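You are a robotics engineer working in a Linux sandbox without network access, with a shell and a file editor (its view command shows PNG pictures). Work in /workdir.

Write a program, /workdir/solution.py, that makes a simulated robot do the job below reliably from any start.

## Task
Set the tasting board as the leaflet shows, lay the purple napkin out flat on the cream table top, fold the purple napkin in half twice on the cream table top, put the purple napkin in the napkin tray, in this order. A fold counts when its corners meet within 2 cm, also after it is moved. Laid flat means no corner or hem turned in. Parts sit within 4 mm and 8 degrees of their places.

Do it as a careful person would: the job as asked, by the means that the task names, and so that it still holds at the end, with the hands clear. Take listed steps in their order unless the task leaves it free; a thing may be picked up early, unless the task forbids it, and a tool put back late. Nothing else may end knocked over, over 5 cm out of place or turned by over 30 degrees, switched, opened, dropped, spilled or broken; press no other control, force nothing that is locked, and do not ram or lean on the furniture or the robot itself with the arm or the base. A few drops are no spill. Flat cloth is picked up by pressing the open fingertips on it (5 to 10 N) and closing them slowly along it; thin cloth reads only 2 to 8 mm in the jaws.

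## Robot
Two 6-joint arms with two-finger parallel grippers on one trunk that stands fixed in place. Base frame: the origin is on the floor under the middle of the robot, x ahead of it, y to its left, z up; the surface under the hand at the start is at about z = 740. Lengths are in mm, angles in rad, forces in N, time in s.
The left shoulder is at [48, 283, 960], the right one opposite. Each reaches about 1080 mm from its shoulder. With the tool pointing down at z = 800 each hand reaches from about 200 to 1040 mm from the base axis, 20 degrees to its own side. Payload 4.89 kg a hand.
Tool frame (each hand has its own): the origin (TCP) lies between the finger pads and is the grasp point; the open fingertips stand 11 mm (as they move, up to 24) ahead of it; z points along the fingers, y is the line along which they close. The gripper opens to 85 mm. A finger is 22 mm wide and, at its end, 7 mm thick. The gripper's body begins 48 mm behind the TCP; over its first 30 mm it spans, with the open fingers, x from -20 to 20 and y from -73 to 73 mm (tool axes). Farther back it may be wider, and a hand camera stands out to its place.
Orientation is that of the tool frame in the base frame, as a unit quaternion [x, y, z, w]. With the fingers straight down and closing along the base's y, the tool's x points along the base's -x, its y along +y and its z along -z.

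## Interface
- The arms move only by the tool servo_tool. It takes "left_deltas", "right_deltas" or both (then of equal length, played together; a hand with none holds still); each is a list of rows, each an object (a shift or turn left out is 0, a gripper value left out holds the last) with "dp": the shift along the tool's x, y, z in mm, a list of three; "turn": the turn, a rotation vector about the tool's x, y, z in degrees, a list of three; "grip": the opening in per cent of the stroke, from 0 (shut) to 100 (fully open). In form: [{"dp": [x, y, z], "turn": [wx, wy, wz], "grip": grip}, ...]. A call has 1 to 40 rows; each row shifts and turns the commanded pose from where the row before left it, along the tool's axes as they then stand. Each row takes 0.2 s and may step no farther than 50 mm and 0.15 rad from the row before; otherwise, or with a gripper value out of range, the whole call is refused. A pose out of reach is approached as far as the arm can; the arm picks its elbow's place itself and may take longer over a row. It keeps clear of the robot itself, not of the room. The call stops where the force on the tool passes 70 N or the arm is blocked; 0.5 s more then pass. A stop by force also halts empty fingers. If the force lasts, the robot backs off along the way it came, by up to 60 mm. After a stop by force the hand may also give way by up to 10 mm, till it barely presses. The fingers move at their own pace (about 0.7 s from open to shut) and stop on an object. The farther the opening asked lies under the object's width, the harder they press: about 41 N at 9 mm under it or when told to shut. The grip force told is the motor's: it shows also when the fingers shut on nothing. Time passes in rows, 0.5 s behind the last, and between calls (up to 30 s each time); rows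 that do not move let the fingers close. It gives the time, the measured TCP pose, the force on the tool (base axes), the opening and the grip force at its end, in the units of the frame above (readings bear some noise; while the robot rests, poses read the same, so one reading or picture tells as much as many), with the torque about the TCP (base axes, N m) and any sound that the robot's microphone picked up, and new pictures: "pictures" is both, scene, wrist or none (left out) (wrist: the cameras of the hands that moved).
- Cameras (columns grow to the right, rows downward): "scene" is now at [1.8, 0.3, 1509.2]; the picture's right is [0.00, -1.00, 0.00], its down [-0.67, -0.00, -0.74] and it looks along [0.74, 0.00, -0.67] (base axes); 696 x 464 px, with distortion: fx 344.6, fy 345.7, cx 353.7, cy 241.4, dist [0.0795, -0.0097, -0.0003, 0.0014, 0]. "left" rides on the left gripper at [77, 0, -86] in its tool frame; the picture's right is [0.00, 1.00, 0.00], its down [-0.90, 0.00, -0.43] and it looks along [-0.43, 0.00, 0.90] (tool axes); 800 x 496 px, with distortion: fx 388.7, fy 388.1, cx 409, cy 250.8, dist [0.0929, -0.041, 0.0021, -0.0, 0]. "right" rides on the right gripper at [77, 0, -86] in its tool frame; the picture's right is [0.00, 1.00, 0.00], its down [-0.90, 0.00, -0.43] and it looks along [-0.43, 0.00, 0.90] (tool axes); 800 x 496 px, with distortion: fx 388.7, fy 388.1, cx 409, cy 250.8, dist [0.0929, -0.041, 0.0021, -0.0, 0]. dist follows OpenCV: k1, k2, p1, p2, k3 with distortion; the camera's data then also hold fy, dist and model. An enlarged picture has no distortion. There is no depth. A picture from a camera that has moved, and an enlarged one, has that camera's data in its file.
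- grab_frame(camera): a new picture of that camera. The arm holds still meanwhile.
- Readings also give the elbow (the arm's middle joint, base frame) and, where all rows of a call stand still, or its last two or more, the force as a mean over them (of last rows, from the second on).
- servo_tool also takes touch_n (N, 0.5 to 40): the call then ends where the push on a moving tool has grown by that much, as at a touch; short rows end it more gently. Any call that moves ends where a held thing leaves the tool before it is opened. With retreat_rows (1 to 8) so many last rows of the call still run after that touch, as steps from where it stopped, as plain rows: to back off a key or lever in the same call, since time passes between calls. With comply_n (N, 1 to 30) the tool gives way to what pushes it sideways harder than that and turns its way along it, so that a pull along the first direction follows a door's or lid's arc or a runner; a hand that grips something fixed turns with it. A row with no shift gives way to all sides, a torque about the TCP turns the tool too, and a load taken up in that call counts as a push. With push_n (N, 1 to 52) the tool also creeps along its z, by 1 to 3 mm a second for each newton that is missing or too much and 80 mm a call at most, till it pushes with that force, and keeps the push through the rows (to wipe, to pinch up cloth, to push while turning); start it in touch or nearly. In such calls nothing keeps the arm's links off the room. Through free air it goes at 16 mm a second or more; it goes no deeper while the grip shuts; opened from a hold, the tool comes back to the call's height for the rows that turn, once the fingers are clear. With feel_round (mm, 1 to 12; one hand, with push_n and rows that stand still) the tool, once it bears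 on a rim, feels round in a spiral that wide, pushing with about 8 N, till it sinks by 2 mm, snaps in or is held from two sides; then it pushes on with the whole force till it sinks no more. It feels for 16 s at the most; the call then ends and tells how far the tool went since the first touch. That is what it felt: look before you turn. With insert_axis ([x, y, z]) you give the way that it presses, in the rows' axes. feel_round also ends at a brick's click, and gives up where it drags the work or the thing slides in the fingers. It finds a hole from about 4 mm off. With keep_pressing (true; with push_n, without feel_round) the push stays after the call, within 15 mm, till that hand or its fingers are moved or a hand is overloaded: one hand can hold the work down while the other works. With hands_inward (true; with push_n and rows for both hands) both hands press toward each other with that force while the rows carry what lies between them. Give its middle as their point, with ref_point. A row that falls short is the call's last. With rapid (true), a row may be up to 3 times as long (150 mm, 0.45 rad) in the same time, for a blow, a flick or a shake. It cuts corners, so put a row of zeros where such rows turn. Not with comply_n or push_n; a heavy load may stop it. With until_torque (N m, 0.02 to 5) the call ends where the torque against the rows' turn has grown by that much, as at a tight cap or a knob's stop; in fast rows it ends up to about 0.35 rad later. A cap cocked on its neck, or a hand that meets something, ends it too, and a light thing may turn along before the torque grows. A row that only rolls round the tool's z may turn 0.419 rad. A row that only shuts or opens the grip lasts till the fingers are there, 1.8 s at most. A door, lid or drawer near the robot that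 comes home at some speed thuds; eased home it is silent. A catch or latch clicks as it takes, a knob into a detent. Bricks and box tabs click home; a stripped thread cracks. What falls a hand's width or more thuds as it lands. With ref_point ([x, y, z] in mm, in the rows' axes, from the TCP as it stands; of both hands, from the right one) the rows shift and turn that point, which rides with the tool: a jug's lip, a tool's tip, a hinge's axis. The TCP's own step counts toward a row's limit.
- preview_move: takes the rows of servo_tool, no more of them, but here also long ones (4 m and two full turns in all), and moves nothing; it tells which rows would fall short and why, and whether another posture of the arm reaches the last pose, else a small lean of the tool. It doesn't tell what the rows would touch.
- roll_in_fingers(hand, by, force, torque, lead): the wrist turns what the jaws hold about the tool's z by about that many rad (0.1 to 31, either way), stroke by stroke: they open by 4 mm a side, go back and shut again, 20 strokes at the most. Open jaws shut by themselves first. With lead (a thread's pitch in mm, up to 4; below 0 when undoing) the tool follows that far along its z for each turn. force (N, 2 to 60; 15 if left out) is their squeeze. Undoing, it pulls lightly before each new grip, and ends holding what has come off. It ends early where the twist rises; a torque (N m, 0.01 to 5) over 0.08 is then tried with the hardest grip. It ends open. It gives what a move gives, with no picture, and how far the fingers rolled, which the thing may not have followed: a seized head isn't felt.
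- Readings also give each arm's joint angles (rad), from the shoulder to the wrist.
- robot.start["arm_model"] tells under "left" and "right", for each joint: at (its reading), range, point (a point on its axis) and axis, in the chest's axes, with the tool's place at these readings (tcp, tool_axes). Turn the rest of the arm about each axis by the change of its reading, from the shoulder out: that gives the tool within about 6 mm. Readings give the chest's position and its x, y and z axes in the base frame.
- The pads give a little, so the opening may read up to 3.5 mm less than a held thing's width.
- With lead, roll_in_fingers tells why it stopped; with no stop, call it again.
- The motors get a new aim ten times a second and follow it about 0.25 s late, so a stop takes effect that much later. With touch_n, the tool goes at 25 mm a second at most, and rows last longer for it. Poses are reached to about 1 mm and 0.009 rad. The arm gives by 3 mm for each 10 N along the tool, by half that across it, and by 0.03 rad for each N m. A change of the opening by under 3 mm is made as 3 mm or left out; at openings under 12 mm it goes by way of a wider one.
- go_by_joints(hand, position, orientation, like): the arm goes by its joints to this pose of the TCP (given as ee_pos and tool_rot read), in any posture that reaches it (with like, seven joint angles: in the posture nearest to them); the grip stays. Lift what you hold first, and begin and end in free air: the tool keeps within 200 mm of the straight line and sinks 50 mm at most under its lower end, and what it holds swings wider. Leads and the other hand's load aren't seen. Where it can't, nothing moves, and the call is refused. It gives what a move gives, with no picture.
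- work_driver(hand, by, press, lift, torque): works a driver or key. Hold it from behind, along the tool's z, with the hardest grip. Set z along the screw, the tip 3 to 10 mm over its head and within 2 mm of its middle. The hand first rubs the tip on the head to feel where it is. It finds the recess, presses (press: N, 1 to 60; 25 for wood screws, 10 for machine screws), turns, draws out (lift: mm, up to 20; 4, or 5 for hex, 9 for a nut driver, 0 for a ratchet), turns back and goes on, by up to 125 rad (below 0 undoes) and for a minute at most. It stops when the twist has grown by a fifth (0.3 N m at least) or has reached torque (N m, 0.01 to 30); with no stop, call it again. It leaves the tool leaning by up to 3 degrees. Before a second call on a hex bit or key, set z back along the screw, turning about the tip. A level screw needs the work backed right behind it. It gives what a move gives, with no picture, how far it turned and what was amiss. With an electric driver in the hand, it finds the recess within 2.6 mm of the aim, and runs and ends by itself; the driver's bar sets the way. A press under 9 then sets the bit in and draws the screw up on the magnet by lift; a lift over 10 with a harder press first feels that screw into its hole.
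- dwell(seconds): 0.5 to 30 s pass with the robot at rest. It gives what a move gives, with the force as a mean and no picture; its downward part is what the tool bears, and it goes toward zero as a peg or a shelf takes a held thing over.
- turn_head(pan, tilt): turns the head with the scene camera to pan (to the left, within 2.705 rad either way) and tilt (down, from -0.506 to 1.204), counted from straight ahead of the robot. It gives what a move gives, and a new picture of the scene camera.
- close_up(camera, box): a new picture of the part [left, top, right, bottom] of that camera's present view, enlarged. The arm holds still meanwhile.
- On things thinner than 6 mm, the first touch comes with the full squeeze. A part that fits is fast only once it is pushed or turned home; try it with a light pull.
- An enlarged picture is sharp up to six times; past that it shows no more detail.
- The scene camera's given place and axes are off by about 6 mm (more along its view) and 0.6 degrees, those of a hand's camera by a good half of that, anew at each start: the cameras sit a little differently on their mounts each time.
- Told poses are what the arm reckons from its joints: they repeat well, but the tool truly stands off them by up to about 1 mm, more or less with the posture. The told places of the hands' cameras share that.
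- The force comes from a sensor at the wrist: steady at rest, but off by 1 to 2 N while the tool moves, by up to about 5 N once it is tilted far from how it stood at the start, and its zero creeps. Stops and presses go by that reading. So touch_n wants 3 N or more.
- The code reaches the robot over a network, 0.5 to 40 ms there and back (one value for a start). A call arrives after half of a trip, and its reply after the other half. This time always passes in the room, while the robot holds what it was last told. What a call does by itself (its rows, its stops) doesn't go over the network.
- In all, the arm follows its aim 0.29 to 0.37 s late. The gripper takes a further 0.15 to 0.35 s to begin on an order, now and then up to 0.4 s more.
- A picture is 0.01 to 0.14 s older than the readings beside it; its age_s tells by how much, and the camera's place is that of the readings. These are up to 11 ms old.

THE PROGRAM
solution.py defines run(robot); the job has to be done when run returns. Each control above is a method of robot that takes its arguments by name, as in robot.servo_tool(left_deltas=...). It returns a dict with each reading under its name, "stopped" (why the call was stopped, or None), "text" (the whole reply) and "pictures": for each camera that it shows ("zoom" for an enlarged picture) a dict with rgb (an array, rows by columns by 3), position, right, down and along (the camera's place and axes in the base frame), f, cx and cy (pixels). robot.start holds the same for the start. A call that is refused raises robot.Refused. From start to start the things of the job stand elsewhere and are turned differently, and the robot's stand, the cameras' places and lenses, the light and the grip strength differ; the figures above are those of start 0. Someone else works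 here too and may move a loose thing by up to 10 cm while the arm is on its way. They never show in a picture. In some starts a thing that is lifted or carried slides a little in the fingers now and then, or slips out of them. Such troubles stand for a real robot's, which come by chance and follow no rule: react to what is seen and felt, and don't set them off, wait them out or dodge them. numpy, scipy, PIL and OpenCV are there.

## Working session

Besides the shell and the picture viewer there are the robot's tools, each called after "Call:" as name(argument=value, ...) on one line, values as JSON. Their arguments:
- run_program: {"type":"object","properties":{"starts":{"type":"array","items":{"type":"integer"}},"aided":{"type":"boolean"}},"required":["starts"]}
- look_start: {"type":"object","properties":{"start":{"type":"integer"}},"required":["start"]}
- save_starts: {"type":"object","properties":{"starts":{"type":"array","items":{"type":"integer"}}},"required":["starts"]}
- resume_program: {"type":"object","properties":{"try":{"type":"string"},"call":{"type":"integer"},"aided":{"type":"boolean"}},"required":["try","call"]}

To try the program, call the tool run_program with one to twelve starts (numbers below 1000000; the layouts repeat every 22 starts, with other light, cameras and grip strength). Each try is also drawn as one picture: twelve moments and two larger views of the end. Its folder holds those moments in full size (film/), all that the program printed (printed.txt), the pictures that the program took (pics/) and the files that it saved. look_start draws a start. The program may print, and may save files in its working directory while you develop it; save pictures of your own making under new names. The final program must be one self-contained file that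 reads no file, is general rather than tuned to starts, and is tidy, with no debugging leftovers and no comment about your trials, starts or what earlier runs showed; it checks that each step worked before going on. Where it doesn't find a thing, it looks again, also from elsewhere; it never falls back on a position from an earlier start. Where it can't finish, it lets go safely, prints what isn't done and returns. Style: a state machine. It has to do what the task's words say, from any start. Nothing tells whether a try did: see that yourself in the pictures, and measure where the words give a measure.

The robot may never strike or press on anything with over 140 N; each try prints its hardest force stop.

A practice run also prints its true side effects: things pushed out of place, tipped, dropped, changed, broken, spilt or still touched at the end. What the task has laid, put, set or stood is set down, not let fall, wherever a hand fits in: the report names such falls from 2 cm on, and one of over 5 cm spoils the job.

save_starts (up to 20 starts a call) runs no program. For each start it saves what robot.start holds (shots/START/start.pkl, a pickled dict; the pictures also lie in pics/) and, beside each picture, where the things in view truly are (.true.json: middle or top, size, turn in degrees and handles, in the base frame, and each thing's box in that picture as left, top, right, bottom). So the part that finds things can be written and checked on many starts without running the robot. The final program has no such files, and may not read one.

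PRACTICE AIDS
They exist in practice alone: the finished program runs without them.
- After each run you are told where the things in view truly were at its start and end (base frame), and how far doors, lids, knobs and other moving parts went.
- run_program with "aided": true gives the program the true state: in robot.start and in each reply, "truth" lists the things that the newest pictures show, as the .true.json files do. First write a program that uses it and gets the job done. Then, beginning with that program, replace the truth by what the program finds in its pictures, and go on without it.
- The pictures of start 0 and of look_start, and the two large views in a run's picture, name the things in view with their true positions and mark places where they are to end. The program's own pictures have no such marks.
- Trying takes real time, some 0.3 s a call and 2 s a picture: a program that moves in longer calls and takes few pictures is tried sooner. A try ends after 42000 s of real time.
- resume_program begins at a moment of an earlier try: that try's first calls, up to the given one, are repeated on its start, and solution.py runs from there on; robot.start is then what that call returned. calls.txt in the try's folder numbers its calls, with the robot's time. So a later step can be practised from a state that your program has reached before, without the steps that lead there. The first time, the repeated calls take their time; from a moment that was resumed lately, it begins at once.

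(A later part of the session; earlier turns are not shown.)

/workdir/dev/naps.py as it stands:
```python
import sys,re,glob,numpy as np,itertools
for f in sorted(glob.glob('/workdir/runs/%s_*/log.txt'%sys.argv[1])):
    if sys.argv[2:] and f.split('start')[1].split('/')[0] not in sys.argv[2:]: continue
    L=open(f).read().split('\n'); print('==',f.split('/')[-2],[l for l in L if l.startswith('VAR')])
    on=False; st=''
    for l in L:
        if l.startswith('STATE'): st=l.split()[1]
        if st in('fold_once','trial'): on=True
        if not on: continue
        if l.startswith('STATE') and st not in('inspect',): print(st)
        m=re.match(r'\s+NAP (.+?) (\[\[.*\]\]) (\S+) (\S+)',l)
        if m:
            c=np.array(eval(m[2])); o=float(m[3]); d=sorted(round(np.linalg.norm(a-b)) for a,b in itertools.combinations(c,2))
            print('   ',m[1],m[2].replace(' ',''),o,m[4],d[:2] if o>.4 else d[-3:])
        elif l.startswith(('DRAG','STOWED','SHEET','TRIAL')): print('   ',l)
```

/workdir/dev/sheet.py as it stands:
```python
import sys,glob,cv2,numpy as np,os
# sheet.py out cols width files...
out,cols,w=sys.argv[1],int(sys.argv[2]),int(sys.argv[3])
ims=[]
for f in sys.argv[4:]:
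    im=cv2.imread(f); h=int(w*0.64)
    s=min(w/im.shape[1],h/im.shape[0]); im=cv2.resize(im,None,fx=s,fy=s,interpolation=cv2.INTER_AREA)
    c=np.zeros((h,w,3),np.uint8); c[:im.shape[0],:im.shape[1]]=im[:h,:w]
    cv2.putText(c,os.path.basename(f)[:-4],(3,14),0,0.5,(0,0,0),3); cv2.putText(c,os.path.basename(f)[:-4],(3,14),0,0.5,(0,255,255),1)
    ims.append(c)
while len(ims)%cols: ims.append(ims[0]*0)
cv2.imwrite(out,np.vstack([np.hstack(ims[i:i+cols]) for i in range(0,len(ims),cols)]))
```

```bash
cd /workdir; sed -i "s/if st=='fold_once': on=True/if st in('fold_once','trial'): on=True/; s/l.startswith(('DRAG','STOWED','SHEET'))/l.startswith(('DRAG','STOWED','SHEET','TRIAL'))/" dev/naps.py; for s in 301 314; do python3 dev/naps.py 028 $s | cut -c1-170 | tail -62; done
```

```text
    TRIAL D
    look [[839,158,741],[841,-131,741],[553,-145,726],[548,146,729]] 0.95 749.0 [289, 289]
    tried [[799,150,741],[843,-136,741],[552,-189,739],[561,93,684]] 0.92 754.0 [251, 287]
    look [[831,152,741],[886,-132,741],[601,-198,741],[546,88,735]] 0.99 747.0 [289, 291]
    SHEET [292.3 291.5] [292.3 290.5] 5.01 5.27 [5.  2.8 0.4 5. ] area 1.01
draw_back
    look [[863,153,741],[921,-129,741],[635,-199,741],[577,87,741]] 1.0 747.0 [288, 292]
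    SHEET [294.5 294.9] [291.1 290.2] 5.37 6.02 [5.4 1.6 0.6 5.4] area 1.01
trial
    TRIAL E
    look [[841,156,741],[844,-133,741],[553,-146,728],[550,146,734]] 0.98 747.0 [289, 291]
    tried [[839,133,741],[801,-156,741],[545,-137,746],[548,145,748]] 0.9 762.0 [257, 282]
    look [[871,133,741],[834,-155,741],[545,-127,725],[577,156,742]] 0.98 746.0 [285, 290]
    SHEET [293.6 276.6] [293.8 289.6] 5.15 14.31 [4.8 2.5 2.  5.2] area 1.0
draw_back
    look [[905,133,741],[868,-155,741],[575,-128,744],[611,157,742]] 0.99 747.0 [287, 290]
    SHEET [293.7 292.3] [293.1 290.9] 5.52 4.21 [4.9 2.6 1.3 5.5] area 1.01
trial
    TRIAL A
    look [[840,157,741],[841,-134,741],[547,-143,731],[548,143,732]] 0.98 747.0 [286, 291]
    tried [[840,157,741],[840,-134,741],[545,-137,755],[548,142,753]] 0.98 755.0 [279, 291]
    taut [[838,155,741],[838,-134,741],[549,-144,775],[551,149,772]] 0.95 775.0 [289, 289]
    look [[871,157,741],[871,-135,741],[575,-144,745],[575,143,742]] 0.98 748.0 [287, 292]
    SHEET [295.6 293.8] [294.6 290.2] 5.4 3.88 [4.7 3.5 0.9 5.4] area 1.01
trial
    TRIAL B
    look [[847,157,741],[847,-134,741],[552,-143,734],[551,143,738]] 0.96 747.0 [286, 291]
    tried [[847,157,741],[847,-134,741],[553,-142,752],[553,143,751]] 0.97 752.0 [285, 291]
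    look [[873,158,741],[873,-134,741],[577,-143,744],[577,145,742]] 1.0 747.0 [288, 292]
    SHEET [295.5 295.1] [294.5 290.6] 5.74 3.76 [5.5 3.  1.2 5.7] area 1.01
trial
    look [[842,160,741],[846,-132,741],[552,-144,734],[548,142,735]] 0.97 747.0 [286, 292]
    scooped [[842,160,741],[846,-132,741],[551,-143,752],[549,141,753]] 0.99 753.0 [284, 292]
    over [[853,164,741],[843,-128,741],[835,-132,764],[831,154,770]] 0.5 770.0 [25, 38]
    DRAG [  8.5 -10.9] far [843.8 846.5] depth [16.9 14.7]
    over [[858,163,741],[838,-129,741],[824,-132,765],[839,152,768]] 0.51 768.0 [28, 35]
    DRAG [3.1 3.3] far [852.3 835.6] depth [16.9 14.7]
    look [[862,163,741],[838,-128,741],[838,-134,741],[863,154,743]] 0.51 749.0 [6, 9]
    SHEET [147.2 149.5] [299.  296.1] 6.4 6.09 [6.4 1.6 1.4 6.4] area 0.51
turn_strip
    look [[582,5,741],[874,1,741],[881,2,741],[591,6,741]] 0.53 749.0 [7, 9]
    SHEET [298.1 296.8] [143.  145.4] 3.11 2.96 [1.3 3.1 2.2 1.2] area 0.51
fold_again
    look [[551,3,733],[842,-1,741],[849,0,741],[558,4,740]] 0.51 749.0 [7, 10]
    scooped [[551,2,752],[841,-1,741],[847,0,741],[558,3,750]] 0.5 752.0 [6, 7]
    over [[831,-6,770],[841,-2,741],[849,-1,743],[831,-4,761]] 0.25 770.0 [26, 31, 33]
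    DRAG [1.7 1.7] far [848.2 843.8] depth [16.  18.2]
    look [[855,-6,746],[845,-3,741],[853,-3,742],[852,-5,743]] 0.26 760.0 [8, 8, 12]
    SHEET [140.1 143.7] [146.9 148.1] 3.1 2.43 [2.  0.6 3.1 2.2] area 0.25
turn_square
    look [[641,-143,744],[651,-145,741],[643,-146,742],[645,-144,743]] 0.26 760.0 [6, 8, 11]
    SHEET [146.7 149.7] [149.6 147.5] 3.58 2.23 [2.5 2.6 3.6 1.7] area 0.26
stow
    look [[546,-140,740],[558,-142,735],[549,-143,736],[550,-141,739]] 0.25 760.0 [9, 9, 13]
    look [[551,-139,744],[561,-141,740],[553,-142,741],[555,-140,742]] 0.25 760.0 [6, 8, 11]
    scooped [[548,-138,745],[558,-141,740],[550,-142,742],[552,-139,744]] 0.26 760.0 [7, 8, 12]
    in tray [[830,271,759],[880,328,745],[829,265,755],[833,268,757]] 0.25 774.0 [77, 77, 82]
check_tray
    look [[827,266,752],[878,329,746],[826,263,746],[830,264,747]] 0.26 764.0 [81, 81, 84]
    STOWED [149.  152.4] [152.5 148.9] 3.95 2.46 [4.3 5.2] -20.17
tidy_up
tidy_up
    look [[843,131,742],[849,-161,741],[556,-165,736],[551,117,733]] 0.98 747.0 [282, 292]
    tried [[843,131,742],[849,-161,741],[557,-165,749],[551,117,751]] 0.99 751.0 [282, 292]
    taut [[843,131,742],[848,-161,741],[561,-174,769],[556,124,772]] 0.98 772.0 [289, 289]
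    look [[871,129,742],[870,-164,741],[577,-168,742],[576,122,744]] 1.0 747.0 [290, 293]
    SHEET [293.2 295.2] [292.6 289.8] 6.29 4.17 [3.4 0.4 1.4 6.3] area 1.02
trial
    TRIAL D
    look [[839,131,742],[843,-160,741],[550,-170,734],[550,120,724]] 0.99 747.0 [290, 290]
    tried [[839,131,742],[843,-160,741],[551,-169,752],[548,122,753]] 0.99 753.0 [291, 291]
    look [[871,132,742],[875,-160,741],[582,-170,743],[577,122,744]] 1.0 747.0 [292, 292]
    SHEET [296.  295.2] [290.7 291.9] 5.94 4.04 [2.8 1.5 2.3 5.9] area 1.02
trial
    TRIAL E
    look [[839,131,742],[844,-161,741],[551,-171,735],[550,120,726]] 0.99 747.0 [290, 291]
    tried [[820,141,741],[840,-152,741],[551,-172,746],[543,103,748]] 0.97 750.0 [275, 280]
    look [[855,139,741],[873,-154,741],[580,-174,743],[563,112,750]] 1.0 750.0 [287, 293]
    SHEET [290.4 293.8] [292.1 291.4] 5.24 3.17 [3.1 2.  1.5 5.2] area 1.02
draw_back
    look [[890,138,741],[907,-154,741],[614,-174,743],[598,113,750]] 1.0 750.0 [288, 292]
    SHEET [291.7 293.7] [292.2 291.7] 5.15 2.04 [3.2 3.6 1.6 5.1] area 1.02
trial
    TRIAL A
    look [[839,129,741],[843,-165,741],[550,-169,733],[549,114,725]] 0.99 746.0 [283, 291]
    tried [[838,129,741],[842,-164,741],[550,-169,751],[547,108,753]] 0.99 753.0 [277, 292]
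    taut [[834,130,741],[839,-162,741],[556,-174,771],[549,110,774]] 0.96 774.0 [284, 285]
    look [[868,130,741],[871,-162,741],[580,-167,741],[576,117,755]] 1.0 755.0 [284, 291]
    SHEET [294.6 290.9] [291.7 289.4] 4.92 2.83 [3.7 3.5 3.5 4.9] area 1.01
trial
    look [[849,124,741],[848,-169,741],[556,-168,737],[554,116,736]] 0.98 745.0 [284, 292]
    scooped [[842,128,741],[846,-166,741],[556,-167,749],[552,107,751]] 0.98 751.0 [274, 290]
    over [[849,128,741],[847,-166,741],[842,-169,760],[844,107,765]] 0.49 765.0 [20, 32]
    DRAG [ -1.4 -13.2] far [850.2 848.5] depth [9.8 8.4]
    over [[854,126,741],[846,-166,741],[830,-170,761],[843,107,764]] 0.51 764.0 [26, 32]
    DRAG [ 4.8 13. ] far [848.8 835.4] depth [9.8 8.4]
    over [[859,126,741],[849,-167,741],[842,-169,761],[848,106,764]] 0.5 764.0 [21, 32]
    DRAG [0.  1.6] far [853.6 848.3] depth [9.8 8.4]
    look [[861,126,741],[852,-167,741],[855,-171,741],[871,112,743]] 0.51 756.0 [5, 17]
    SHEET [135.9 148.3] [296.5 297.6] 7.54 4.37 [7.5 0.6 2.6 4.6] area 0.5
turn_strip
    look [[579,-35,741],[872,-21,741],[876,-18,741],[590,-24,741]] 0.51 755.0 [5, 16]
    SHEET [296.5 294.9] [144.1 138.3] 4.05 6.62 [3.4 4.1 1.4 1.4] area 0.51
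fold_again
    look [[548,-30,731],[840,-25,741],[843,-22,741],[561,-20,733]] 0.51 755.0 [4, 17]
    scooped [[551,-32,752],[843,-24,741],[846,-21,741],[564,-20,747]] 0.5 755.0 [4, 18]
    over [[826,-33,768],[842,-23,740],[845,-21,742],[825,-20,753]] 0.27 768.0 [23, 34, 34]
    DRAG [2.6 7.7] far [844.9 842.8] depth [17.3 17.2]
    over [[829,-33,770],[842,-24,741],[846,-21,742],[828,-20,754]] 0.27 770.0 [22, 33, 35]
    DRAG [1.2 1.7] far [847.5 850.5] depth [17.3 17.2]
    look [[848,-34,747],[843,-24,741],[847,-22,741],[844,-26,749]] 0.27 758.0 [9, 13, 13]
    SHEET [142.4 147.3] [148.2 145.7] 4.65 1.48 [3.5 2.5 2.  4.7] area 0.25
turn_square
    look [[647,-160,746],[652,-170,741],[648,-172,741],[651,-168,748]] 0.27 757.0 [9, 12, 13]
    SHEET [148.2 147.4] [146.5 147.6] 4.1 1.77 [2.  4.1 3.2 0.1] area 0.26
stow
    look [[546,-157,744],[554,-167,732],[549,-169,734],[550,-165,746]] 0.27 757.0 [15, 16, 18]
    scooped [[549,-158,755],[551,-165,736],[546,-168,740],[552,-165,753]] 0.27 757.0 [17, 18, 20]
    in tray [[716,199,771],[755,248,745],[709,189,763],[717,191,765]] 0.25 774.0 [68, 71, 77]
check_tray
    look [[708,197,749],[755,247,746],[705,187,746],[710,190,750]] 0.27 758.0 [69, 73, 78]
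    STOWED [152.2 149.4] [149.8 148.8] 5.71 1.66 [ 3.6 -2.1] -25.03
tidy_up
tidy_up
```

```bash
cd /workdir; for s in 301 314 300; do ls runs/028_start$s/pics | grep png | tail -9 | tr '\n' ' '; echo; done; sed -n '/STATE stow/,/STATE check_tray/p' runs/028_start301/log.txt | tail -16 | cut -c1-200; sed -n '/STATE stow/,/STATE check_tray/p' runs/028_start314/log.txt | tail -16 | cut -c1-200; ls runs/028_start301/film
```

```text
623_left.png 632_left.png 640_scene.png 643_left.png 645_scene.png 649_left.png 650_left.png 653_right.png 661_right.png 
609_left.png 617_left.png 626_scene.png 629_left.png 631_scene.png 635_left.png 636_left.png 639_right.png 647_right.png 
537_right.png 542_left.png 550_left.png 558_left.png 567_scene.png 570_left.png 572_scene.png 576_left.png 577_left.png 
 #581 t1163.1 w5033 l[550.2, -68.8, 754.1] F[0.3, 0.7, -1.7] w30.4 g0 
 #582 t1164.9 w5048 l[549.1, -68.0, 758.9] F[0.2, 0.9, -2.1] w22.4 g0 
 #583 t1166.8 w5077 l[544.5, -68.4, 756.0] F[1.4, 0.7, 2.2] w3.2 g31 
 #584 grab_frame scene
   NAP scooped [[548, -138, 745], [558, -141, 740], [550, -142, 742], [552, -139, 744]] 0.26 760.0
 #585 t1170.5 w5133 l[663.3, -68.7, 961.7] F[-0.4, -0.1, -0.8] w2.7 g31 
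 #586 t1176.3 w5230 l[885.2, 337.1, 1000.6] F[-0.5, 0.1, -0.9] w2.7 g31 
 #587 t1177.2 w5239 l[885.1, 336.8, 1000.6] F[-0.7, 0.3, -0.9] w2.7 g30 pictures 
trayscore 0.9943793
TRAY [886.7 339.4   3.5]
 #588 t1183.9 w5302 l[833.5, 336.2, 776.7] F[0.2, 0.3, 2.5] w3.2 g31 
 #589 grab_frame scene
   NAP in tray [[830, 271, 759], [880, 328, 745], [829, 265, 755], [833, 268, 757]] 0.25 774.0
 #590 t1185.4 w5315 l[824.7, 336.2, 776.5] F[-0.2, 0.2, -1.3] w21.9 g0 
 #591 t1188.1 w5324 l[803.2, 333.5, 851.9] F[-0.3, 0.6, -0.8] w21.9 g0 
STATE check_tray
 #571 t1106.6 w5066 l[550.3, -93.9, 753.6] F[0.1, -0.8, -2.8] w30.0 g0 
 #572 t1107.6 w5075 l[548.6, -93.9, 759.3] F[-0.3, -1.5, -2.7] w22.0 g0 
 #573 t1109.4 w5096 l[544.3, -93.9, 754.8] F[0.5, -0.8, -0.2] w3.0 g25 
 #574 grab_frame scene
   NAP scooped [[549, -158, 755], [551, -165, 736], [546, -168, 740], [552, -165, 753]] 0.27 757.0
 #575 t1112.9 w5147 l[663.0, -93.5, 962.9] F[0.6, -0.2, -1.6] w3.0 g25 
 #576 t1117.7 w5221 l[766.8, 264.0, 998.5] F[0.4, 0.1, -1.1] w3.0 g25 
 #577 t1118.5 w5236 l[766.7, 263.7, 998.4] F[0.5, 0.0, -1.0] w3.0 g25 pictures 
trayscore 0.7839502
TRAY [768.6 264.7   1.6]
 #578 t1125.2 w5319 l[715.1, 262.6, 775.3] F[0.7, -1.1, -0.4] w3.0 g25 
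 #579 grab_frame scene
   NAP in tray [[716, 199, 771], [755, 248, 745], [709, 189, 763], [717, 191, 765]] 0.25 774.0
 #580 t1126.6 w5331 l[707.5, 261.6, 777.1] F[0.8, -0.2, -1.6] w22.0 g0 
 #581 t1129.2 w5340 l[684.5, 262.2, 850.8] F[0.6, -0.4, -1.3] w22.0 g0 
STATE check_tray
00_0s.png
01_67s.png
02_115s.png
03_230s.png
04_357s.png
05_570s.png
06_638s.png
07_789s.png
08_925s.png
09_1063s.png
10_1145s.png
11_1221s.png
```

```bash
cd /workdir; python3 dev/sheet.py /tmp/a.png 2 800 runs/028_start191/pics/031_right.png runs/028_start191/pics/042_right.png runs/028_start191/pics/045_right.png runs/028_start191/pics/071_right.png runs/028_start191/pics/133_right.png runs/028_start191/pics/136_right.png
```

```text
(no output)
```

View /tmp/a.png

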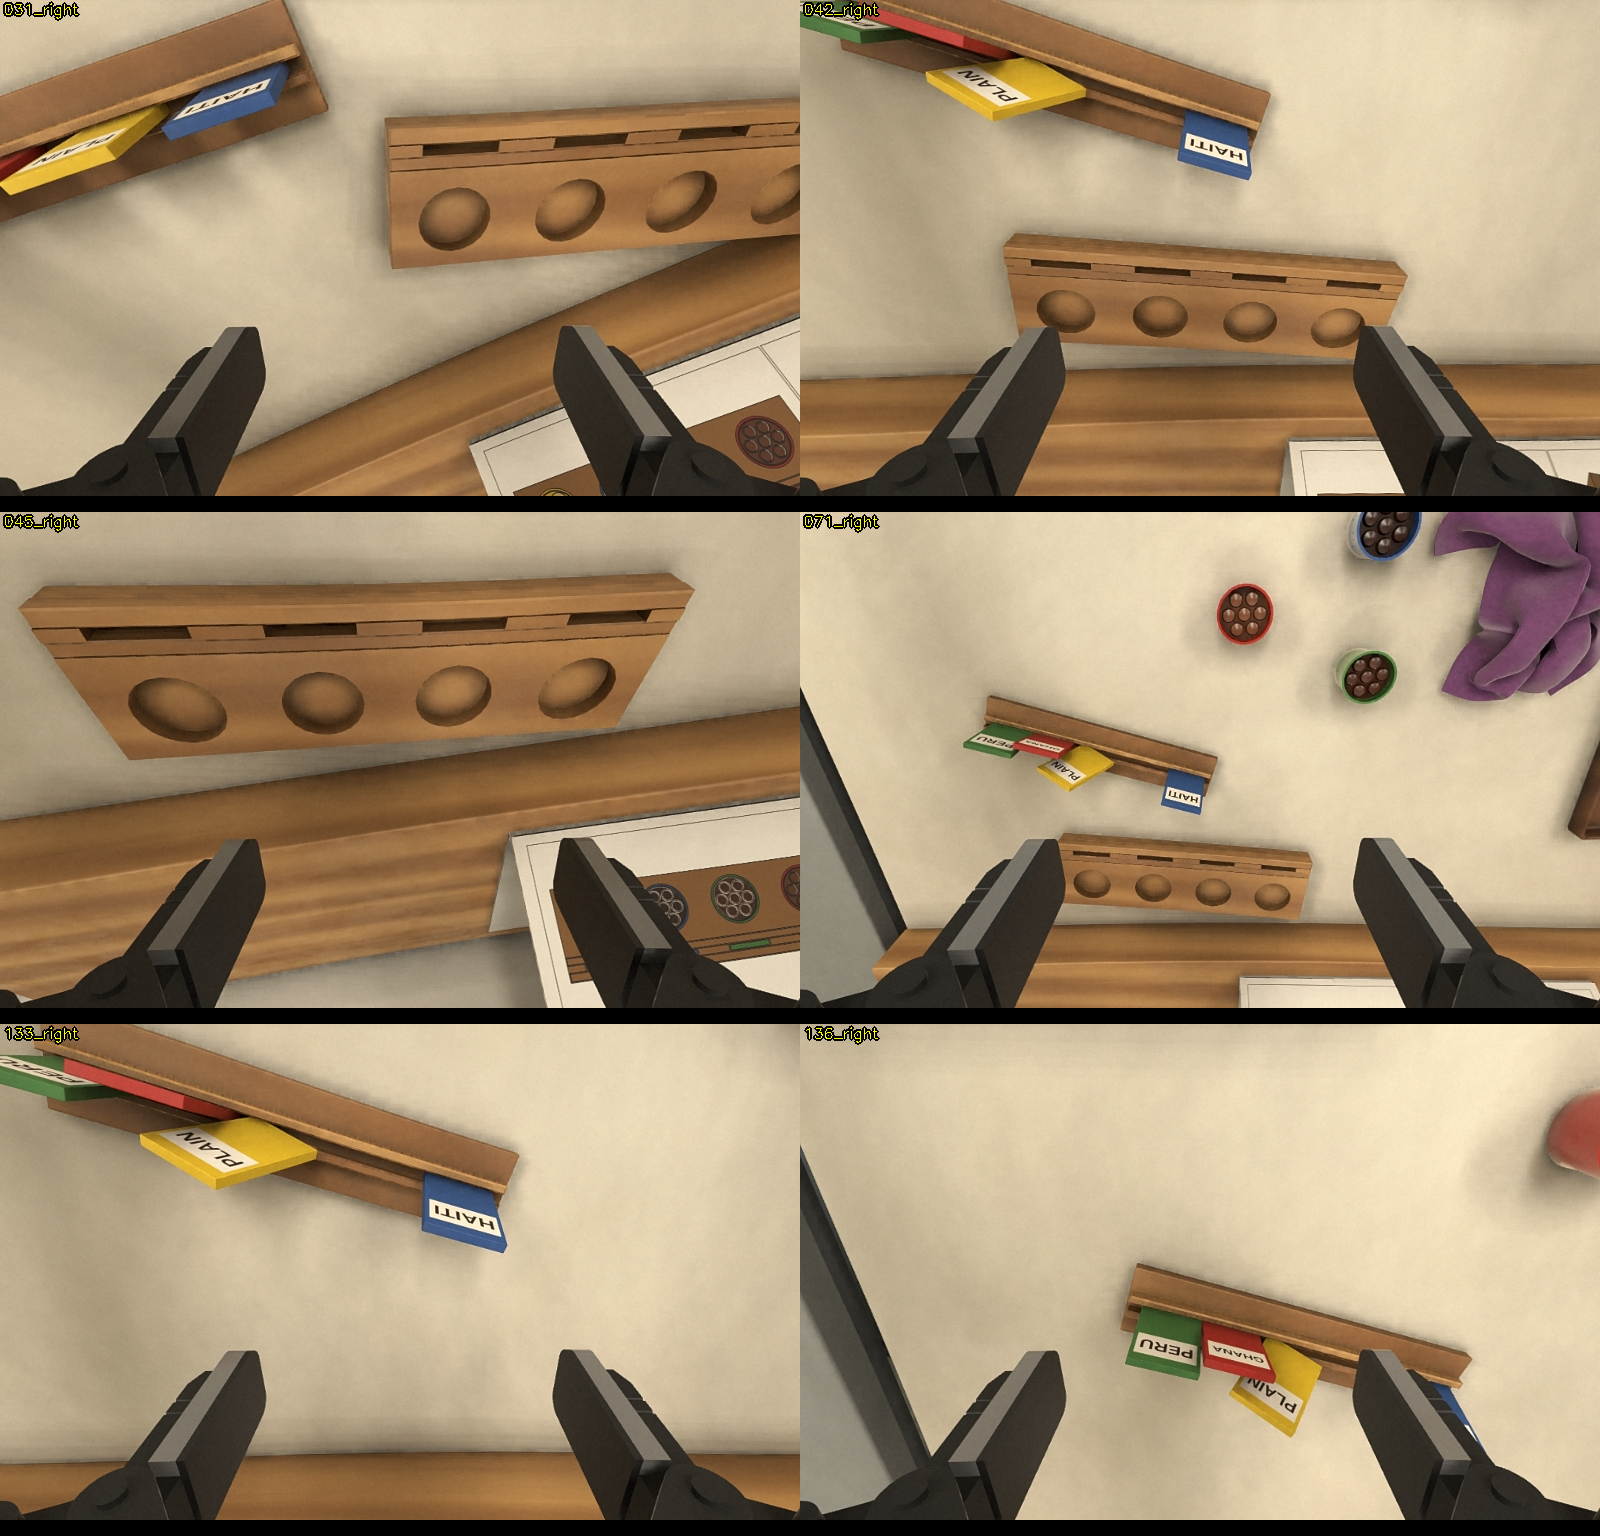

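```bash
cd /workdir; ls; wc -l src/*; ls dev; ls runs 2>/dev/null | tail -5
```

```text
__pycache__
dev
pics
runs
shots
solution.py
src
src_024
src_026
src_027
start0
   112 src/a_head.py
   184 src/b_see.py
   259 src/c_find.py
   140 src/c_look.py
   188 src/d_arm.py
   128 src/e_plan.py
   637 src/f_job.py
   448 src/g_cloth.py
    40 src/z_run.py
  2136 total
base0.py
base1.py
build.sh
cl1.py
cl2.py
cl3.py
cl4.py
cl5.py
cl6.py
cl7.py
cl8.py
cl9.py
colstat.py
dbg.py
e26.py
ed.py
fold1.py
geo.py
layouts.py
mock.py
mounts.pkl
naps.py
room.py
runs.py
sheet.py
sub.py
t1.py
t_arm.py
t_arm2.py
t_cal.py
t_chk.py
t_close.py
t_cloth.py
t_find.py
t_fing.py
t_fing2.py
t_heap.py
t_hem.py
t_mask.py
t_mount.py
t_plan.py
t_raise.py
t_room.py
t_slot.py
t_slot2.py
t_stray.py
t_survey.py
t_tray.py
x1.py
x2.py
x3.py
x4.py
x5.py
x6.py
x7.py
xc.py
028_start311
028_start314
028_start316
028_start319
028_start35
```

```bash
cd /workdir; cat src/g_cloth.py
```

```text
# ------------------------------------------------------------------ handling cloth

def kept_apart(paths):
    """The paths of upright hands, spread sideways wherever the two wrists would meet."""
    if len(paths) < 2:
        return paths
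    ahead, aside, _ = np.array([left.tip - right.tip for left, right in zip(paths["left"], paths["right"])]).T
    lacks = np.maximum(np.sqrt(118 ** 2 - np.clip(abs(ahead) - 100, 0, 118) ** 2) - aside, 0)
    return {hand: [pose.at(pose.tip[:2] + SIDE[hand] * lack / 2 * LEFT) for pose, lack in zip(paths[hand], lacks)]
            for hand in HANDS}


class Fingers:
    """What the hands do with cloth. Where both hands are named, they work together.

    Cloth is moved over the table under the fingertips, and picked up where it overhangs the table's edge.
    """

    PUSH = 9.0                            # N
    TIP_BACK = 3.0                        # the fingertips shut this far in front of the table's edge
    ARC = ((0.05, 0.2), (0.25, 0.8), (0.47, 1.0), (0.62, 0.84), (0.74, 0.62), (0.88, 0.3), (0.97, 0.1), (1.0, 0.0))

    def __init__(self, arms):
        self.arms = arms
        self.splay = 0.0                  # turns hands that point ahead toward each other, which keeps the elbows apart

    def shove(self, paths, opening):
        """Press the fingertips on the cloth at the first pose of each path and slide it through the others."""
        arms, paths = self.arms, kept_apart(paths)
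        hovers = {hand: path[0].at(z=path[0].tip[2] + 10 - TIP_AHEAD + fingers_ahead(opening)) for hand, path in paths.items()}
        arms.travel({hand: pose.at(z=pose.tip[2] + 30) for hand, pose in hovers.items()}, grip=opening)
        arms.follow({hand: [pose] for hand, pose in hovers.items()}, step=12)
        arms.servo({hand: [{}] * 4 for hand in paths}, push_n=self.PUSH)
        arms.sunk = dict.fromkeys(HANDS, 0.0)
        arms.follow({hand: [pose.at(z=arms.pose(hand).tip[2]) for pose in path[1:] + path[-1:]]
                     for hand, path in paths.items()}, step=12, push_n=self.PUSH)
        self.rise(paths)

    def rise(self, hands):
        """Lift the hands off the cloth; a stop as the cloth leaves the fingertips is no reason to stay."""
        for _ in range(3):
            poses = {hand: self.arms.pose(hand) for hand in hands}
            if self.arms.follow({hand: [pose.at(z=pose.tip[2] + up) for up in (12, 60)] for hand, pose in poses.items()}, step=20):
                return

    def pointing(self, hand, place, z, lean):
        """A hand whose fingers lean ahead by so much and close across a hem that runs sideways."""
        turn = -SIDE[hand] * self.splay * np.clip(lean / 50, 0, 1)
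        return hand_pose(place, z, turn - 90 * SIDE[hand], lean * along(turn))

    def scoop(self, front, ys, top):
        """Take the overhanging cloth between a finger that rises from below and one that stays at the height top."""
        if len(ys) > 1:
            self.splay = np.clip((300 - ys["left"] + ys["right"] - 0.6 * abs(ys["left"] + ys["right"])) / 12, 0, 12)
        else:
            self.splay = 0.0

        def pose(hand, x, z, opening):
            lean = 65 - max(SIDE[hand] * ys[hand] - 240, 0) / 10 - 0.3 * max(-16 - x, 0)
            ahead, up = along(lean) * opening / 2
            place = np.array([front + x - 11 * along(self.splay)[1], ys[hand]]) + ahead * along(-SIDE[hand] * self.splay)
            return self.pointing(hand, place, TABLE + z + up, lean)

        def go(way, opening, step):
            return self.arms.follow({hand: [pose(hand, x, z, opening) for x, z in way] for hand in ys}, step, opening)

        wide, narrow, x = top - TABLE + 32, max(top - TABLE + 4, 14), -self.TIP_BACK
        self.arms.travel({hand: pose(hand, -10, 110, wide) for hand in ys}, grip=wide)
        if not (go([(-52, 30), (-48, -27), (-16, -32)], wide, 35) and go([(x - 1, -32)], wide, 6)):
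            return False
        for z, share in ((-20, 0.3), (-10, 0.7), (-1, 1.0)):
            go([(x - 1, z)], wide + (narrow - wide) * share, 5)
        go([(x, 4)] * 5, 0, 5)
        for _ in range(2):
            if max(self.arms.width(hand) for hand in ys) > 8:
                self.arms.servo({hand: [{"grip": 0}] for hand in ys})
        return self.holding(ys)

    def holding(self, hands):
        return all(0.8 < self.arms.width(hand) < 18 for hand in hands)

    def lead(self, paths, step):
        """Move the held cloth; tells whether every hand still has it."""
        paths = {hand: [within_reach(hand, pose) for pose in path] for hand, path in paths.items()}
        return self.arms.follow(paths, step) and self.holding(paths)

    def arcs(self, starts, ends, z, peak):
        """The ways of the two hands that fold cloth over; they rise by the share peak of their length."""
        return {hand: [self.pointing(hand, start + (end - start) * share, z + (end - start)[0] * peak * height,
                                     65 - 80 * min(share / 0.74, 1)) for share, height in self.ARC]
                for hand, start, end in zip(HANDS, starts, ends)}

    def let_go(self, hands, way, sweep):
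        """Open the fingers and draw them off the cloth's edge, which they brush out along the way."""
        poses = {hand: self.arms.pose(hand) for hand in hands}

        def drawn(steps):
            return {hand: [within_reach(hand, pose.at(pose.tip[:2] + way * ahead, pose.tip[2] + up)) for ahead, up in steps]
                    for hand, pose in poses.items()}

        self.arms.follow(drawn([(8, 2)] * 4), grip=max(22, *(self.arms.width(hand) + 12 for hand in hands)))
        self.arms.follow(drawn([(8 + sweep, 3), (22 + sweep, 30), (22 + sweep, 75)]), step=10)


def work_place(front, lane):
    """The part of the table over which the napkin is spread, turned and folded."""
    return Block(np.array([front + 160, lane, 0]), (320, 290), 22, TABLE)


def room_beside(place, pose, size):
    return gap(placed(traced(rectangle(size), 10), pose), place.pose, place.size).min() - place.radius


def plan_room(scene):
    """The y of the napkin's work place, and the shift that takes the empty sign holder out of it."""
    front, options = scene.table[0] - TABLE_SIZE[0] / 2, []
    shifts = sorted((np.array([x, y, 0.0]) for x, y in product(range(0, 61, 20), range(0, -241, -10))), key=length)
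    outline = raised(placed(traced(rectangle(HOLDER_SIZE), 15), scene.holder), TABLE)
    others = scene.blocks("holder", "napkin")
    shifts = [shift for shift in shifts if not shift.any() or (
        min(clearance(outline + shift * share, others) for share in (0.5, 1)) > 8
        and gap(outline + shift, scene.table, TABLE_SIZE).max() < -10
        and overreach("right", hand_pose(scene.holder + shift, TABLE + 45)) < -15)]
    for lane in range(-170, 171, 5):
        place = work_place(front, lane)
        room = min(room_beside(place, scene.tray, TRAY_SIZE), room_beside(place, scene.board, BOARD_SIZE) - 40)
        shift = min(shifts, key=lambda shift: length(shift) + 50 * max(8 - room_beside(place, scene.holder + shift, HOLDER_SIZE), 0))
        room = min(room, room_beside(place, scene.holder + shift, HOLDER_SIZE))
        options.append((0.2 * abs(lane) + 0.3 * length(shift) + 40 * shift.any() + 50 * max(4 - room, 0) - min(room, 25), lane, shift))
    return min(options, key=lambda option: option[0])[1:]


class NapkinWork:
    """The states that spread, fold and stow the napkin. Each returns the next state."""

    def make_room(self):
        self.count("make room for the napkin", 6)
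        scene = self.scene
        scene.lane, shift = plan_room(scene)
        log("LANE", scene.lane, shift) #DBG
        if shift.any() and room_beside(work_place(scene.table[0] - TABLE_SIZE[0] / 2, scene.lane), scene.holder, HOLDER_SIZE) < 2:
            if self.holder_home is None:
                self.holder_home = scene.holder
            self.move_holder(scene.holder + shift)
            return self.make_room
        self.arms.park("right")
        scene.see_front()
        return self.inspect

    def move_holder(self, goal):
        """Slide the empty sign holder by its rails, and see where it has come to."""
        arms, scene = self.arms, self.scene
        arms.park("left")
        arms.travel({"right": within_reach("right", hand_pose(scene.holder[:2], TABLE + 160))}, grip=STROKE)
        if scene.see_holder("right"):
            start = scene.holder
            grip = self.best_grip(start[:2], HOLDER_FLOOR + 2, [nearest(start[2], -90), nearest(start[2], 90)], 36, "holder")
            arms.travel({"right": grip.at(z=grip.tip[2] + 20)}, grip=36)
            if arms.move("right", grip, touch_n=6):
                arms.grip("right", 0)
            if arms.holds("right", 11, 21):
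                turn = wrap(goal[2] - start[2], 180)
                self.lead([within_reach("right", hand_pose(goal[:2], grip.tip[2], grip.yaw + turn, turned(grip.lean, turn)))], 12)
                scene.holder = goal
            self.let_go(36, 25)
            arms.travel({"right": within_reach("right", hand_pose(scene.holder[:2], TABLE + 160))}, grip=STROKE)
            if scene.see_holder("right"):
                return
        scene.survey()

    def inspect(self):
        """See how the napkin lies, and choose what brings it on."""
        self.count("fold the napkin" if SPREAD in self.done else "lay the napkin flat", 26)
        scene = self.scene
        self.done.discard(FOLD)
        self.outline = scene.see_napkin()
        sheet = self.sheet = four_sided(self.outline)
        log("SHEET", sheet.depths, sheet.widths, sheet.lack, sheet.bulge, sheet.lacks, "area", cv2.contourArea(np.float32(self.outline)) / NAPKIN ** 2) #DBG
        if self.outline[:, 0].min() < scene.front + 2:
            return self.draw_back
        flaw = max(sheet.misfit(NAPKIN, NAPKIN) - 3, sheet.lack, sheet.bulge - 1)
        if flaw < 9 + 3 * np.clip(self.tries["lay-outs"] - 4, 0, 3):
            self.done.add(SPREAD)
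            return self.fold_once
        if SPREAD in self.done:
            if gap(sheet.centre, scene.tray, TRAY_SIZE) < 0:
                return self.check_tray
            if sheet.folded_to(HALF_NAPKIN, NAPKIN):
                return self.turn_strip
            if sheet.folded_to(NAPKIN, HALF_NAPKIN):
                return self.fold_again
            if sheet.folded_to(HALF_NAPKIN, HALF_NAPKIN):
                self.done.add(FOLD)
                return self.stow if self.hems_near else self.turn_square
        return self.spread

    def put_down(self):
        """A hand has missed or lost the cloth: lay what is still held on the table and look again."""
        arms, scene, fingers = self.arms, self.scene, self.fingers
        tips = {hand: arms.pose(hand).tip for hand in HANDS}
        low = [hand for hand in HANDS if tips[hand][2] < TABLE + 20]
        holders = [hand for hand in HANDS if fingers.holding([hand])]
        if low:
            fingers.let_go(low, AHEAD if tips[low[0]][0] > scene.front + 20 else -AHEAD, 12)
        elif holders:
            arms.park(*(hand for hand in HANDS if hand not in holders))
            aside = scene.lane - np.mean([tips[hand][1] for hand in holders])
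            fingers.lead({hand: [fingers.pointing(hand, (scene.front + x, tips[hand][1] + aside), z, 0)
                                 for x, z in ((150, max(tips[hand][2], TABLE + 150)), (300, TABLE + 10))]
                          for hand in holders}, 18)
            fingers.let_go(holders, AHEAD, 6)
        return self.inspect

    # -- moving the napkin over the table

    def slide(self, shift, turn=0.0):
        """Move the napkin as a whole: turn it about its middle and shift it."""
        sheet, quarter_turn = self.sheet, abs(turn) > 45
        depth, width = (sheet.depths.mean(), sheet.widths.mean())[::-1 if quarter_turn else 1]
        if width > 220:
            lead = 55 * np.sign(shift[0]) * (depth > 220 and not quarter_turn)
            holds = {hand: (lead * AHEAD + turned(SIDE[hand] * 95 * LEFT, -turn / 2), -90 * SIDE[hand] - turn / 2) for hand in HANDS}
        elif depth > 220:
            stagger = np.array([105 if sheet.centre[1] + shift[1] > 1 else -105, 25])
            holds = {hand: (turned(SIDE[hand] * stagger + 10 * AHEAD, -turn), -turn) for hand in HANDS}
        else:
            holds = {"left": (np.zeros(2), -turn / 2)}
        paths = {hand: [] for hand in holds}
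        for share, (hand, (offset, yaw)) in product(np.linspace(0, 1, int(abs(turn) / 10) + 2), holds.items()):
            place = sheet.centre + shift * share ** (3 if quarter_turn else 1) + turned(offset, turn * share)
            paths[hand].append(hand_pose((max(place[0], self.scene.front + 18), place[1]), TABLE, yaw + turn * share))
        self.fingers.shove(paths, 70 if min(depth, width) > 220 or len(holds) == 1 else 60)

    def draw_back(self):
        """Draw cloth that hangs over the edge back onto the table."""
        if max(self.sheet.lack, self.sheet.bulge) < 25:
            self.slide(35 * AHEAD)
        else:
            middle = self.outline.mean(0)
            pose = hand_pose((max(middle[0], self.scene.front + 45), middle[1]), TABLE, -90)
            self.fingers.shove({"left": [pose, pose.at(pose.tip[:2] + 45 * AHEAD)]}, 50)
        return self.inspect

    def bring_to_edge(self, overhang, y):
        """Slide the napkin until its near side overhangs the table's edge at y; tells whether it got there unspoilt."""
        scene, depths, width = self.scene, self.sheet.depths, self.sheet.widths.mean()
        for _ in range(5):
            sheet = self.sheet
            turn = 90 - heading(sheet.near[0] - sheet.near[1])
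            shift = np.array([scene.front - overhang, y]) - sheet.centre - turned(sheet.near.mean(0) - sheet.centre, turn)
            log("EDGE", shift, turn) #DBG
            if abs(sheet.near[:, 0] - scene.front + overhang).max() < 4 and abs(shift[1]) < 15:
                return True
            self.slide(shift + 2 * unit(shift), turn)
            seen = four_sided(scene.see_napkin())
            if abs(seen.widths[0] - width) > 20 or abs(seen.depths - depths).max() > 45:
                return False
            near = seen.far + unit(seen.near - seen.far) * depths[:, None]
            self.sheet = seen._replace(corners=np.array([seen.far[0], *near, seen.far[1]]))
        return False

    # -- spreading

    def spread(self):
        """A near hem that lies straight can be lifted. One that stays short has a side turned in.

        A tip that stays turned in has to lie at the far side, so that the table's edge combs it out.
        """
        hem, tugs, sheet = near_hem(self.outline), self.tries["tugs"], self.sheet
        chord = hem[0] - hem[-1]
        log("HEM", hem[0], hem[-1], len(hem)) #DBG
        if self.tries["lay-outs"] > 1 and tugs < 2 and sheet.misfit(NAPKIN, NAPKIN) < 12 and sheet.lacks[1:3].max() > 9:
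            self.tries["tugs"] += 1
            return self.turn_sheet
        if chord[1] > NAPKIN - 14 - 25 * max(tugs - 1, 0) and abs(chord[0]) < 50:
            self.tries["tugs"] = 0
            return self.lay_out
        self.tries["tugs"] += 1
        if tugs == 1 and self.tries["lay-outs"] and cv2.contourArea(np.float32(self.outline)) > 0.6 * NAPKIN ** 2:
            return self.turn_sheet
        return self.straighten_hem

    def turn_sheet(self):
        """Turn another hem toward the table's edge."""
        goal = np.array([self.scene.front + HALF_NAPKIN + 20, self.scene.lane])
        self.slide(goal - self.sheet.centre, -90.0 if goal[1] > 1 else 90.0)
        return self.inspect

    def straighten_hem(self):
        """Draw the two near corners apart and toward the table's edge."""
        scene, hem = self.scene, near_hem(self.outline)
        left, right = (tip + 13 * inward(self.outline, tip) for tip in hem[[0, -1]])
        middle, spacing, turn = (left + right) / 2, length(left - right), wrap(heading(left - right) - 90)
        paths = {hand: [] for hand in HANDS}
        for share, hand in product(np.linspace(0, 1, 7), HANDS):
            early, late = min(2 * share, 1), share ** 2
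            centre = middle + (np.array([scene.front + 36, scene.lane]) - middle) * [late, early]
            place = centre + turned(LEFT, turn * (1 - late)) * SIDE[hand] * (spacing + (NAPKIN - 10 - spacing) * early) / 2
            place[0] = max(place[0], scene.front + (20 if share else 0))
            paths[hand].append(hand_pose(place, TABLE, np.clip(turn * (1 - late), -60, 60) - 90 * SIDE[hand]))
        self.fingers.shove(paths, 16)
        return self.inspect

    def lay_out(self):
        """Lift the napkin by its near hem and draw it over the table's edge until it lies spread."""
        scene, fingers, hem = self.scene, self.fingers, near_hem(self.outline)
        overhang, inset = 22, 22
        half = np.clip(length(hem[0] - hem[-1]) / 2 - inset, 66, HALF_NAPKIN - inset)
        spots, ys = {"left": hem[inset], "right": hem[-inset]}, {hand: scene.lane + SIDE[hand] * half for hand in HANDS}
        fingers.shove({hand: [hand_pose(place + [48, -8 * SIDE[hand]], TABLE, -90 * SIDE[hand])
                              for place in (spots[hand], np.array([scene.front - overhang - 2, ys[hand]]))]
                       for hand in HANDS}, 16)
        held = fingers.scoop(scene.front, ys, TABLE + 8)
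        debug_hands("scooped") #DBG
        if not held:
            return self.put_down
        end = NAPKIN + 12 - overhang + fingers.TIP_BACK
        lift = ((-3, 40, 60), (0, 170, 30), (-15, 325, 0), (-45, 325, 0), (-45, 140, 0))
        draw = ((30, 60, -10), (end - 40, 22, -10), (end, 6, -10))
        for way, step in ((lift, 30), (draw, 18)):
            if not fingers.lead({hand: [fingers.pointing(hand, (scene.front + x, ys[hand]), TABLE + z, lean) for x, z, lean in way]
                                 for hand in HANDS}, step):
                return self.put_down
        debug_hands("lay") #DBG
        fingers.let_go(HANDS, AHEAD, 6)
        self.tries["lay-outs"] += 1
        return self.inspect

    # -- folding

    def fold(self, layers, y):
        """Lay the near side onto the far side, again if that has dragged the lower layer along."""
        scene, fingers = self.scene, self.fingers
        if not self.bring_to_edge(20, y):
            return self.inspect
        near, far = self.sheet.near, self.sheet.far
        ys = {hand: near[:, 1].mean() + SIDE[hand] * max(self.sheet.widths[1] / 2 - 17, 58) for hand in HANDS}
        held = fingers.scoop(scene.front, ys, TABLE + 2 + 4 * layers)
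        debug_hands("scooped") #DBG
        if not held:
            return self.put_down
        starts = np.array([self.arms.pose(hand).tip[:2] for hand in HANDS])
        ends = far + (starts - near) * [-1, 1] - (2 * layers - 1) * AHEAD
        dragged, arcs = np.zeros((2, 2)), None
        for peak in (0.485, 0.51, 0.535):
            last, arcs = arcs, fingers.arcs(starts + dragged, ends + dragged, TABLE + 5 + 4 * layers, peak)
            if not fingers.lead({hand: last[hand][-2:2:-1] + arcs[hand][2:] for hand in HANDS} if last else arcs, 16):
                return self.put_down
            debug_hands("over") #DBG
            drags = np.array([scene.see_drag(hand, x) for hand, x in zip(HANDS, (far + dragged)[:, 0])])
            log("DRAG", drags, "far", (far + dragged)[:, 0], "depth", (starts - near)[:, 0]) #DBG
            if abs(drags).max() < 7:
                break
            dragged[:, 0] += drags
        fingers.let_go(HANDS, AHEAD, 0)
        return self.inspect

    def fold_once(self):
        return self.fold(1, self.scene.lane)

    def strip_place(self):
        """The y at which the strip is folded: aside from the robot's middle, so that the arms have room."""
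        lane = self.scene.lane
        return np.clip(100 if lane > 0 else -100, lane - 70, lane + 70)

    def turn_strip(self):
        """Turn the once folded napkin so that a short side faces the table's edge."""
        sheet, goal = self.sheet, np.array([self.scene.front + HALF_NAPKIN + 18, self.strip_place()])
        self.slide(goal - sheet.centre, (0 if goal[1] > 0 else 180) - heading(sheet.near[0] - sheet.near[1]))
        return self.inspect

    def fold_again(self):
        self.hems_near = False
        return self.fold(2, self.strip_place())

    # -- into the tray

    def turn_square(self):
        """Turn the folded napkin round. Held by the side opposite its last crease, its layers cannot shift."""
        self.slide(np.array([self.scene.front + HALF_NAPKIN, self.strip_place()]) - self.sheet.centre, 180.0)
        self.hems_near = True
        return self.inspect

    def stow(self):
        """Carry the folded napkin by its four hems and lay it in the tray."""
        self.count("put the napkin in the tray", 5)
        arms, scene, fingers = self.arms, self.scene, self.fingers
        if not self.bring_to_edge(24, self.strip_place()):
            return self.inspect
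        if not fingers.scoop(scene.front, {"left": self.sheet.near[:, 1].mean()}, TABLE + 18):
            return self.put_down
        self.hems_near = False
        debug_hands("scooped") #DBG

        def over_tray(ahead, z, lean, aside=0.0):
            way = nearest(scene.tray[2], 180, 90)
            return hand_pose(scene.tray[:2] + turned((ahead, aside), way), TRAY_FLOOR + z, way - 270, -lean * along(way))

        start = arms.pose("left").tip[:2]
        lift = [fingers.pointing("left", start + x * AHEAD, TABLE + z, lean) for x, z, lean in ((25, 50, 55), (90, 160, 20), (100, 200, 10))]
        if not fingers.lead({"left": lift}, 18):
            return self.put_down
        for ahead, aside in ((0, 0), (60, 90), (60, -90)):
            if not fingers.lead({"left": [over_tray(ahead, 230, 10, aside)]}, 18):
                return self.put_down
            if scene.see_tray("left"):
                break
        else:
            self.put_down()
            scene.survey()
            return self.inspect
        log("TRAY", scene.tray) #DBG
        way = ((-112, 175, 10), (-100, 132, 12), (-45, 88, 20), (5, 48, 27), (33, 22, 30), (42, 9, 30))
        if not fingers.lead({"left": [over_tray(*step) for step in way]}, 14):
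            return self.put_down
        debug_hands("in tray") #DBG
        fingers.let_go(["left"], along(nearest(scene.tray[2], 180, 90)), 8)
        return self.check_tray

    def check_tray(self):
        """See that the napkin lies folded within the tray's rim."""
        self.count("lay the napkin within the tray", 6)
        scene = self.scene
        outline = scene.see_napkin(scene.tray[:2], TRAY_FLOOR + 5)
        sheet = four_sided(outline)
        scene.see_tray("left")
        log("STOWED", sheet.depths, sheet.widths, sheet.lack, sheet.bulge, local(sheet.centre, scene.tray), gap(outline, scene.tray, TRAY_SIZE).max()) #DBG
        if gap(sheet.centre, scene.tray, TRAY_SIZE) > 0:
            return self.inspect
        if gap(outline, scene.tray, TRAY_SIZE).max() > -2:
            pose = hand_pose(sheet.centre, TRAY_FLOOR + 3, nearest(scene.tray[2], 0, 90))
            self.fingers.shove({"left": [within_reach("left", pose), within_reach("left", pose.at(scene.tray[:2]))]}, 60)
            return self.check_tray
        self.done.add(STOW)
        if sheet.misfit(HALF_NAPKIN, HALF_NAPKIN) < 18 and sheet.lack < 25:
            self.done.add(FOLD)
        else:
            self.done.discard(FOLD)
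        return self.tidy_up

    def tidy_up(self):
        if self.holder_home is not None and length(self.scene.holder[:2] - self.holder_home[:2]) > 15:
            self.count("put the sign holder back", 4)
            self.move_holder(self.holder_home)
            return self.tidy_up
        return None
```

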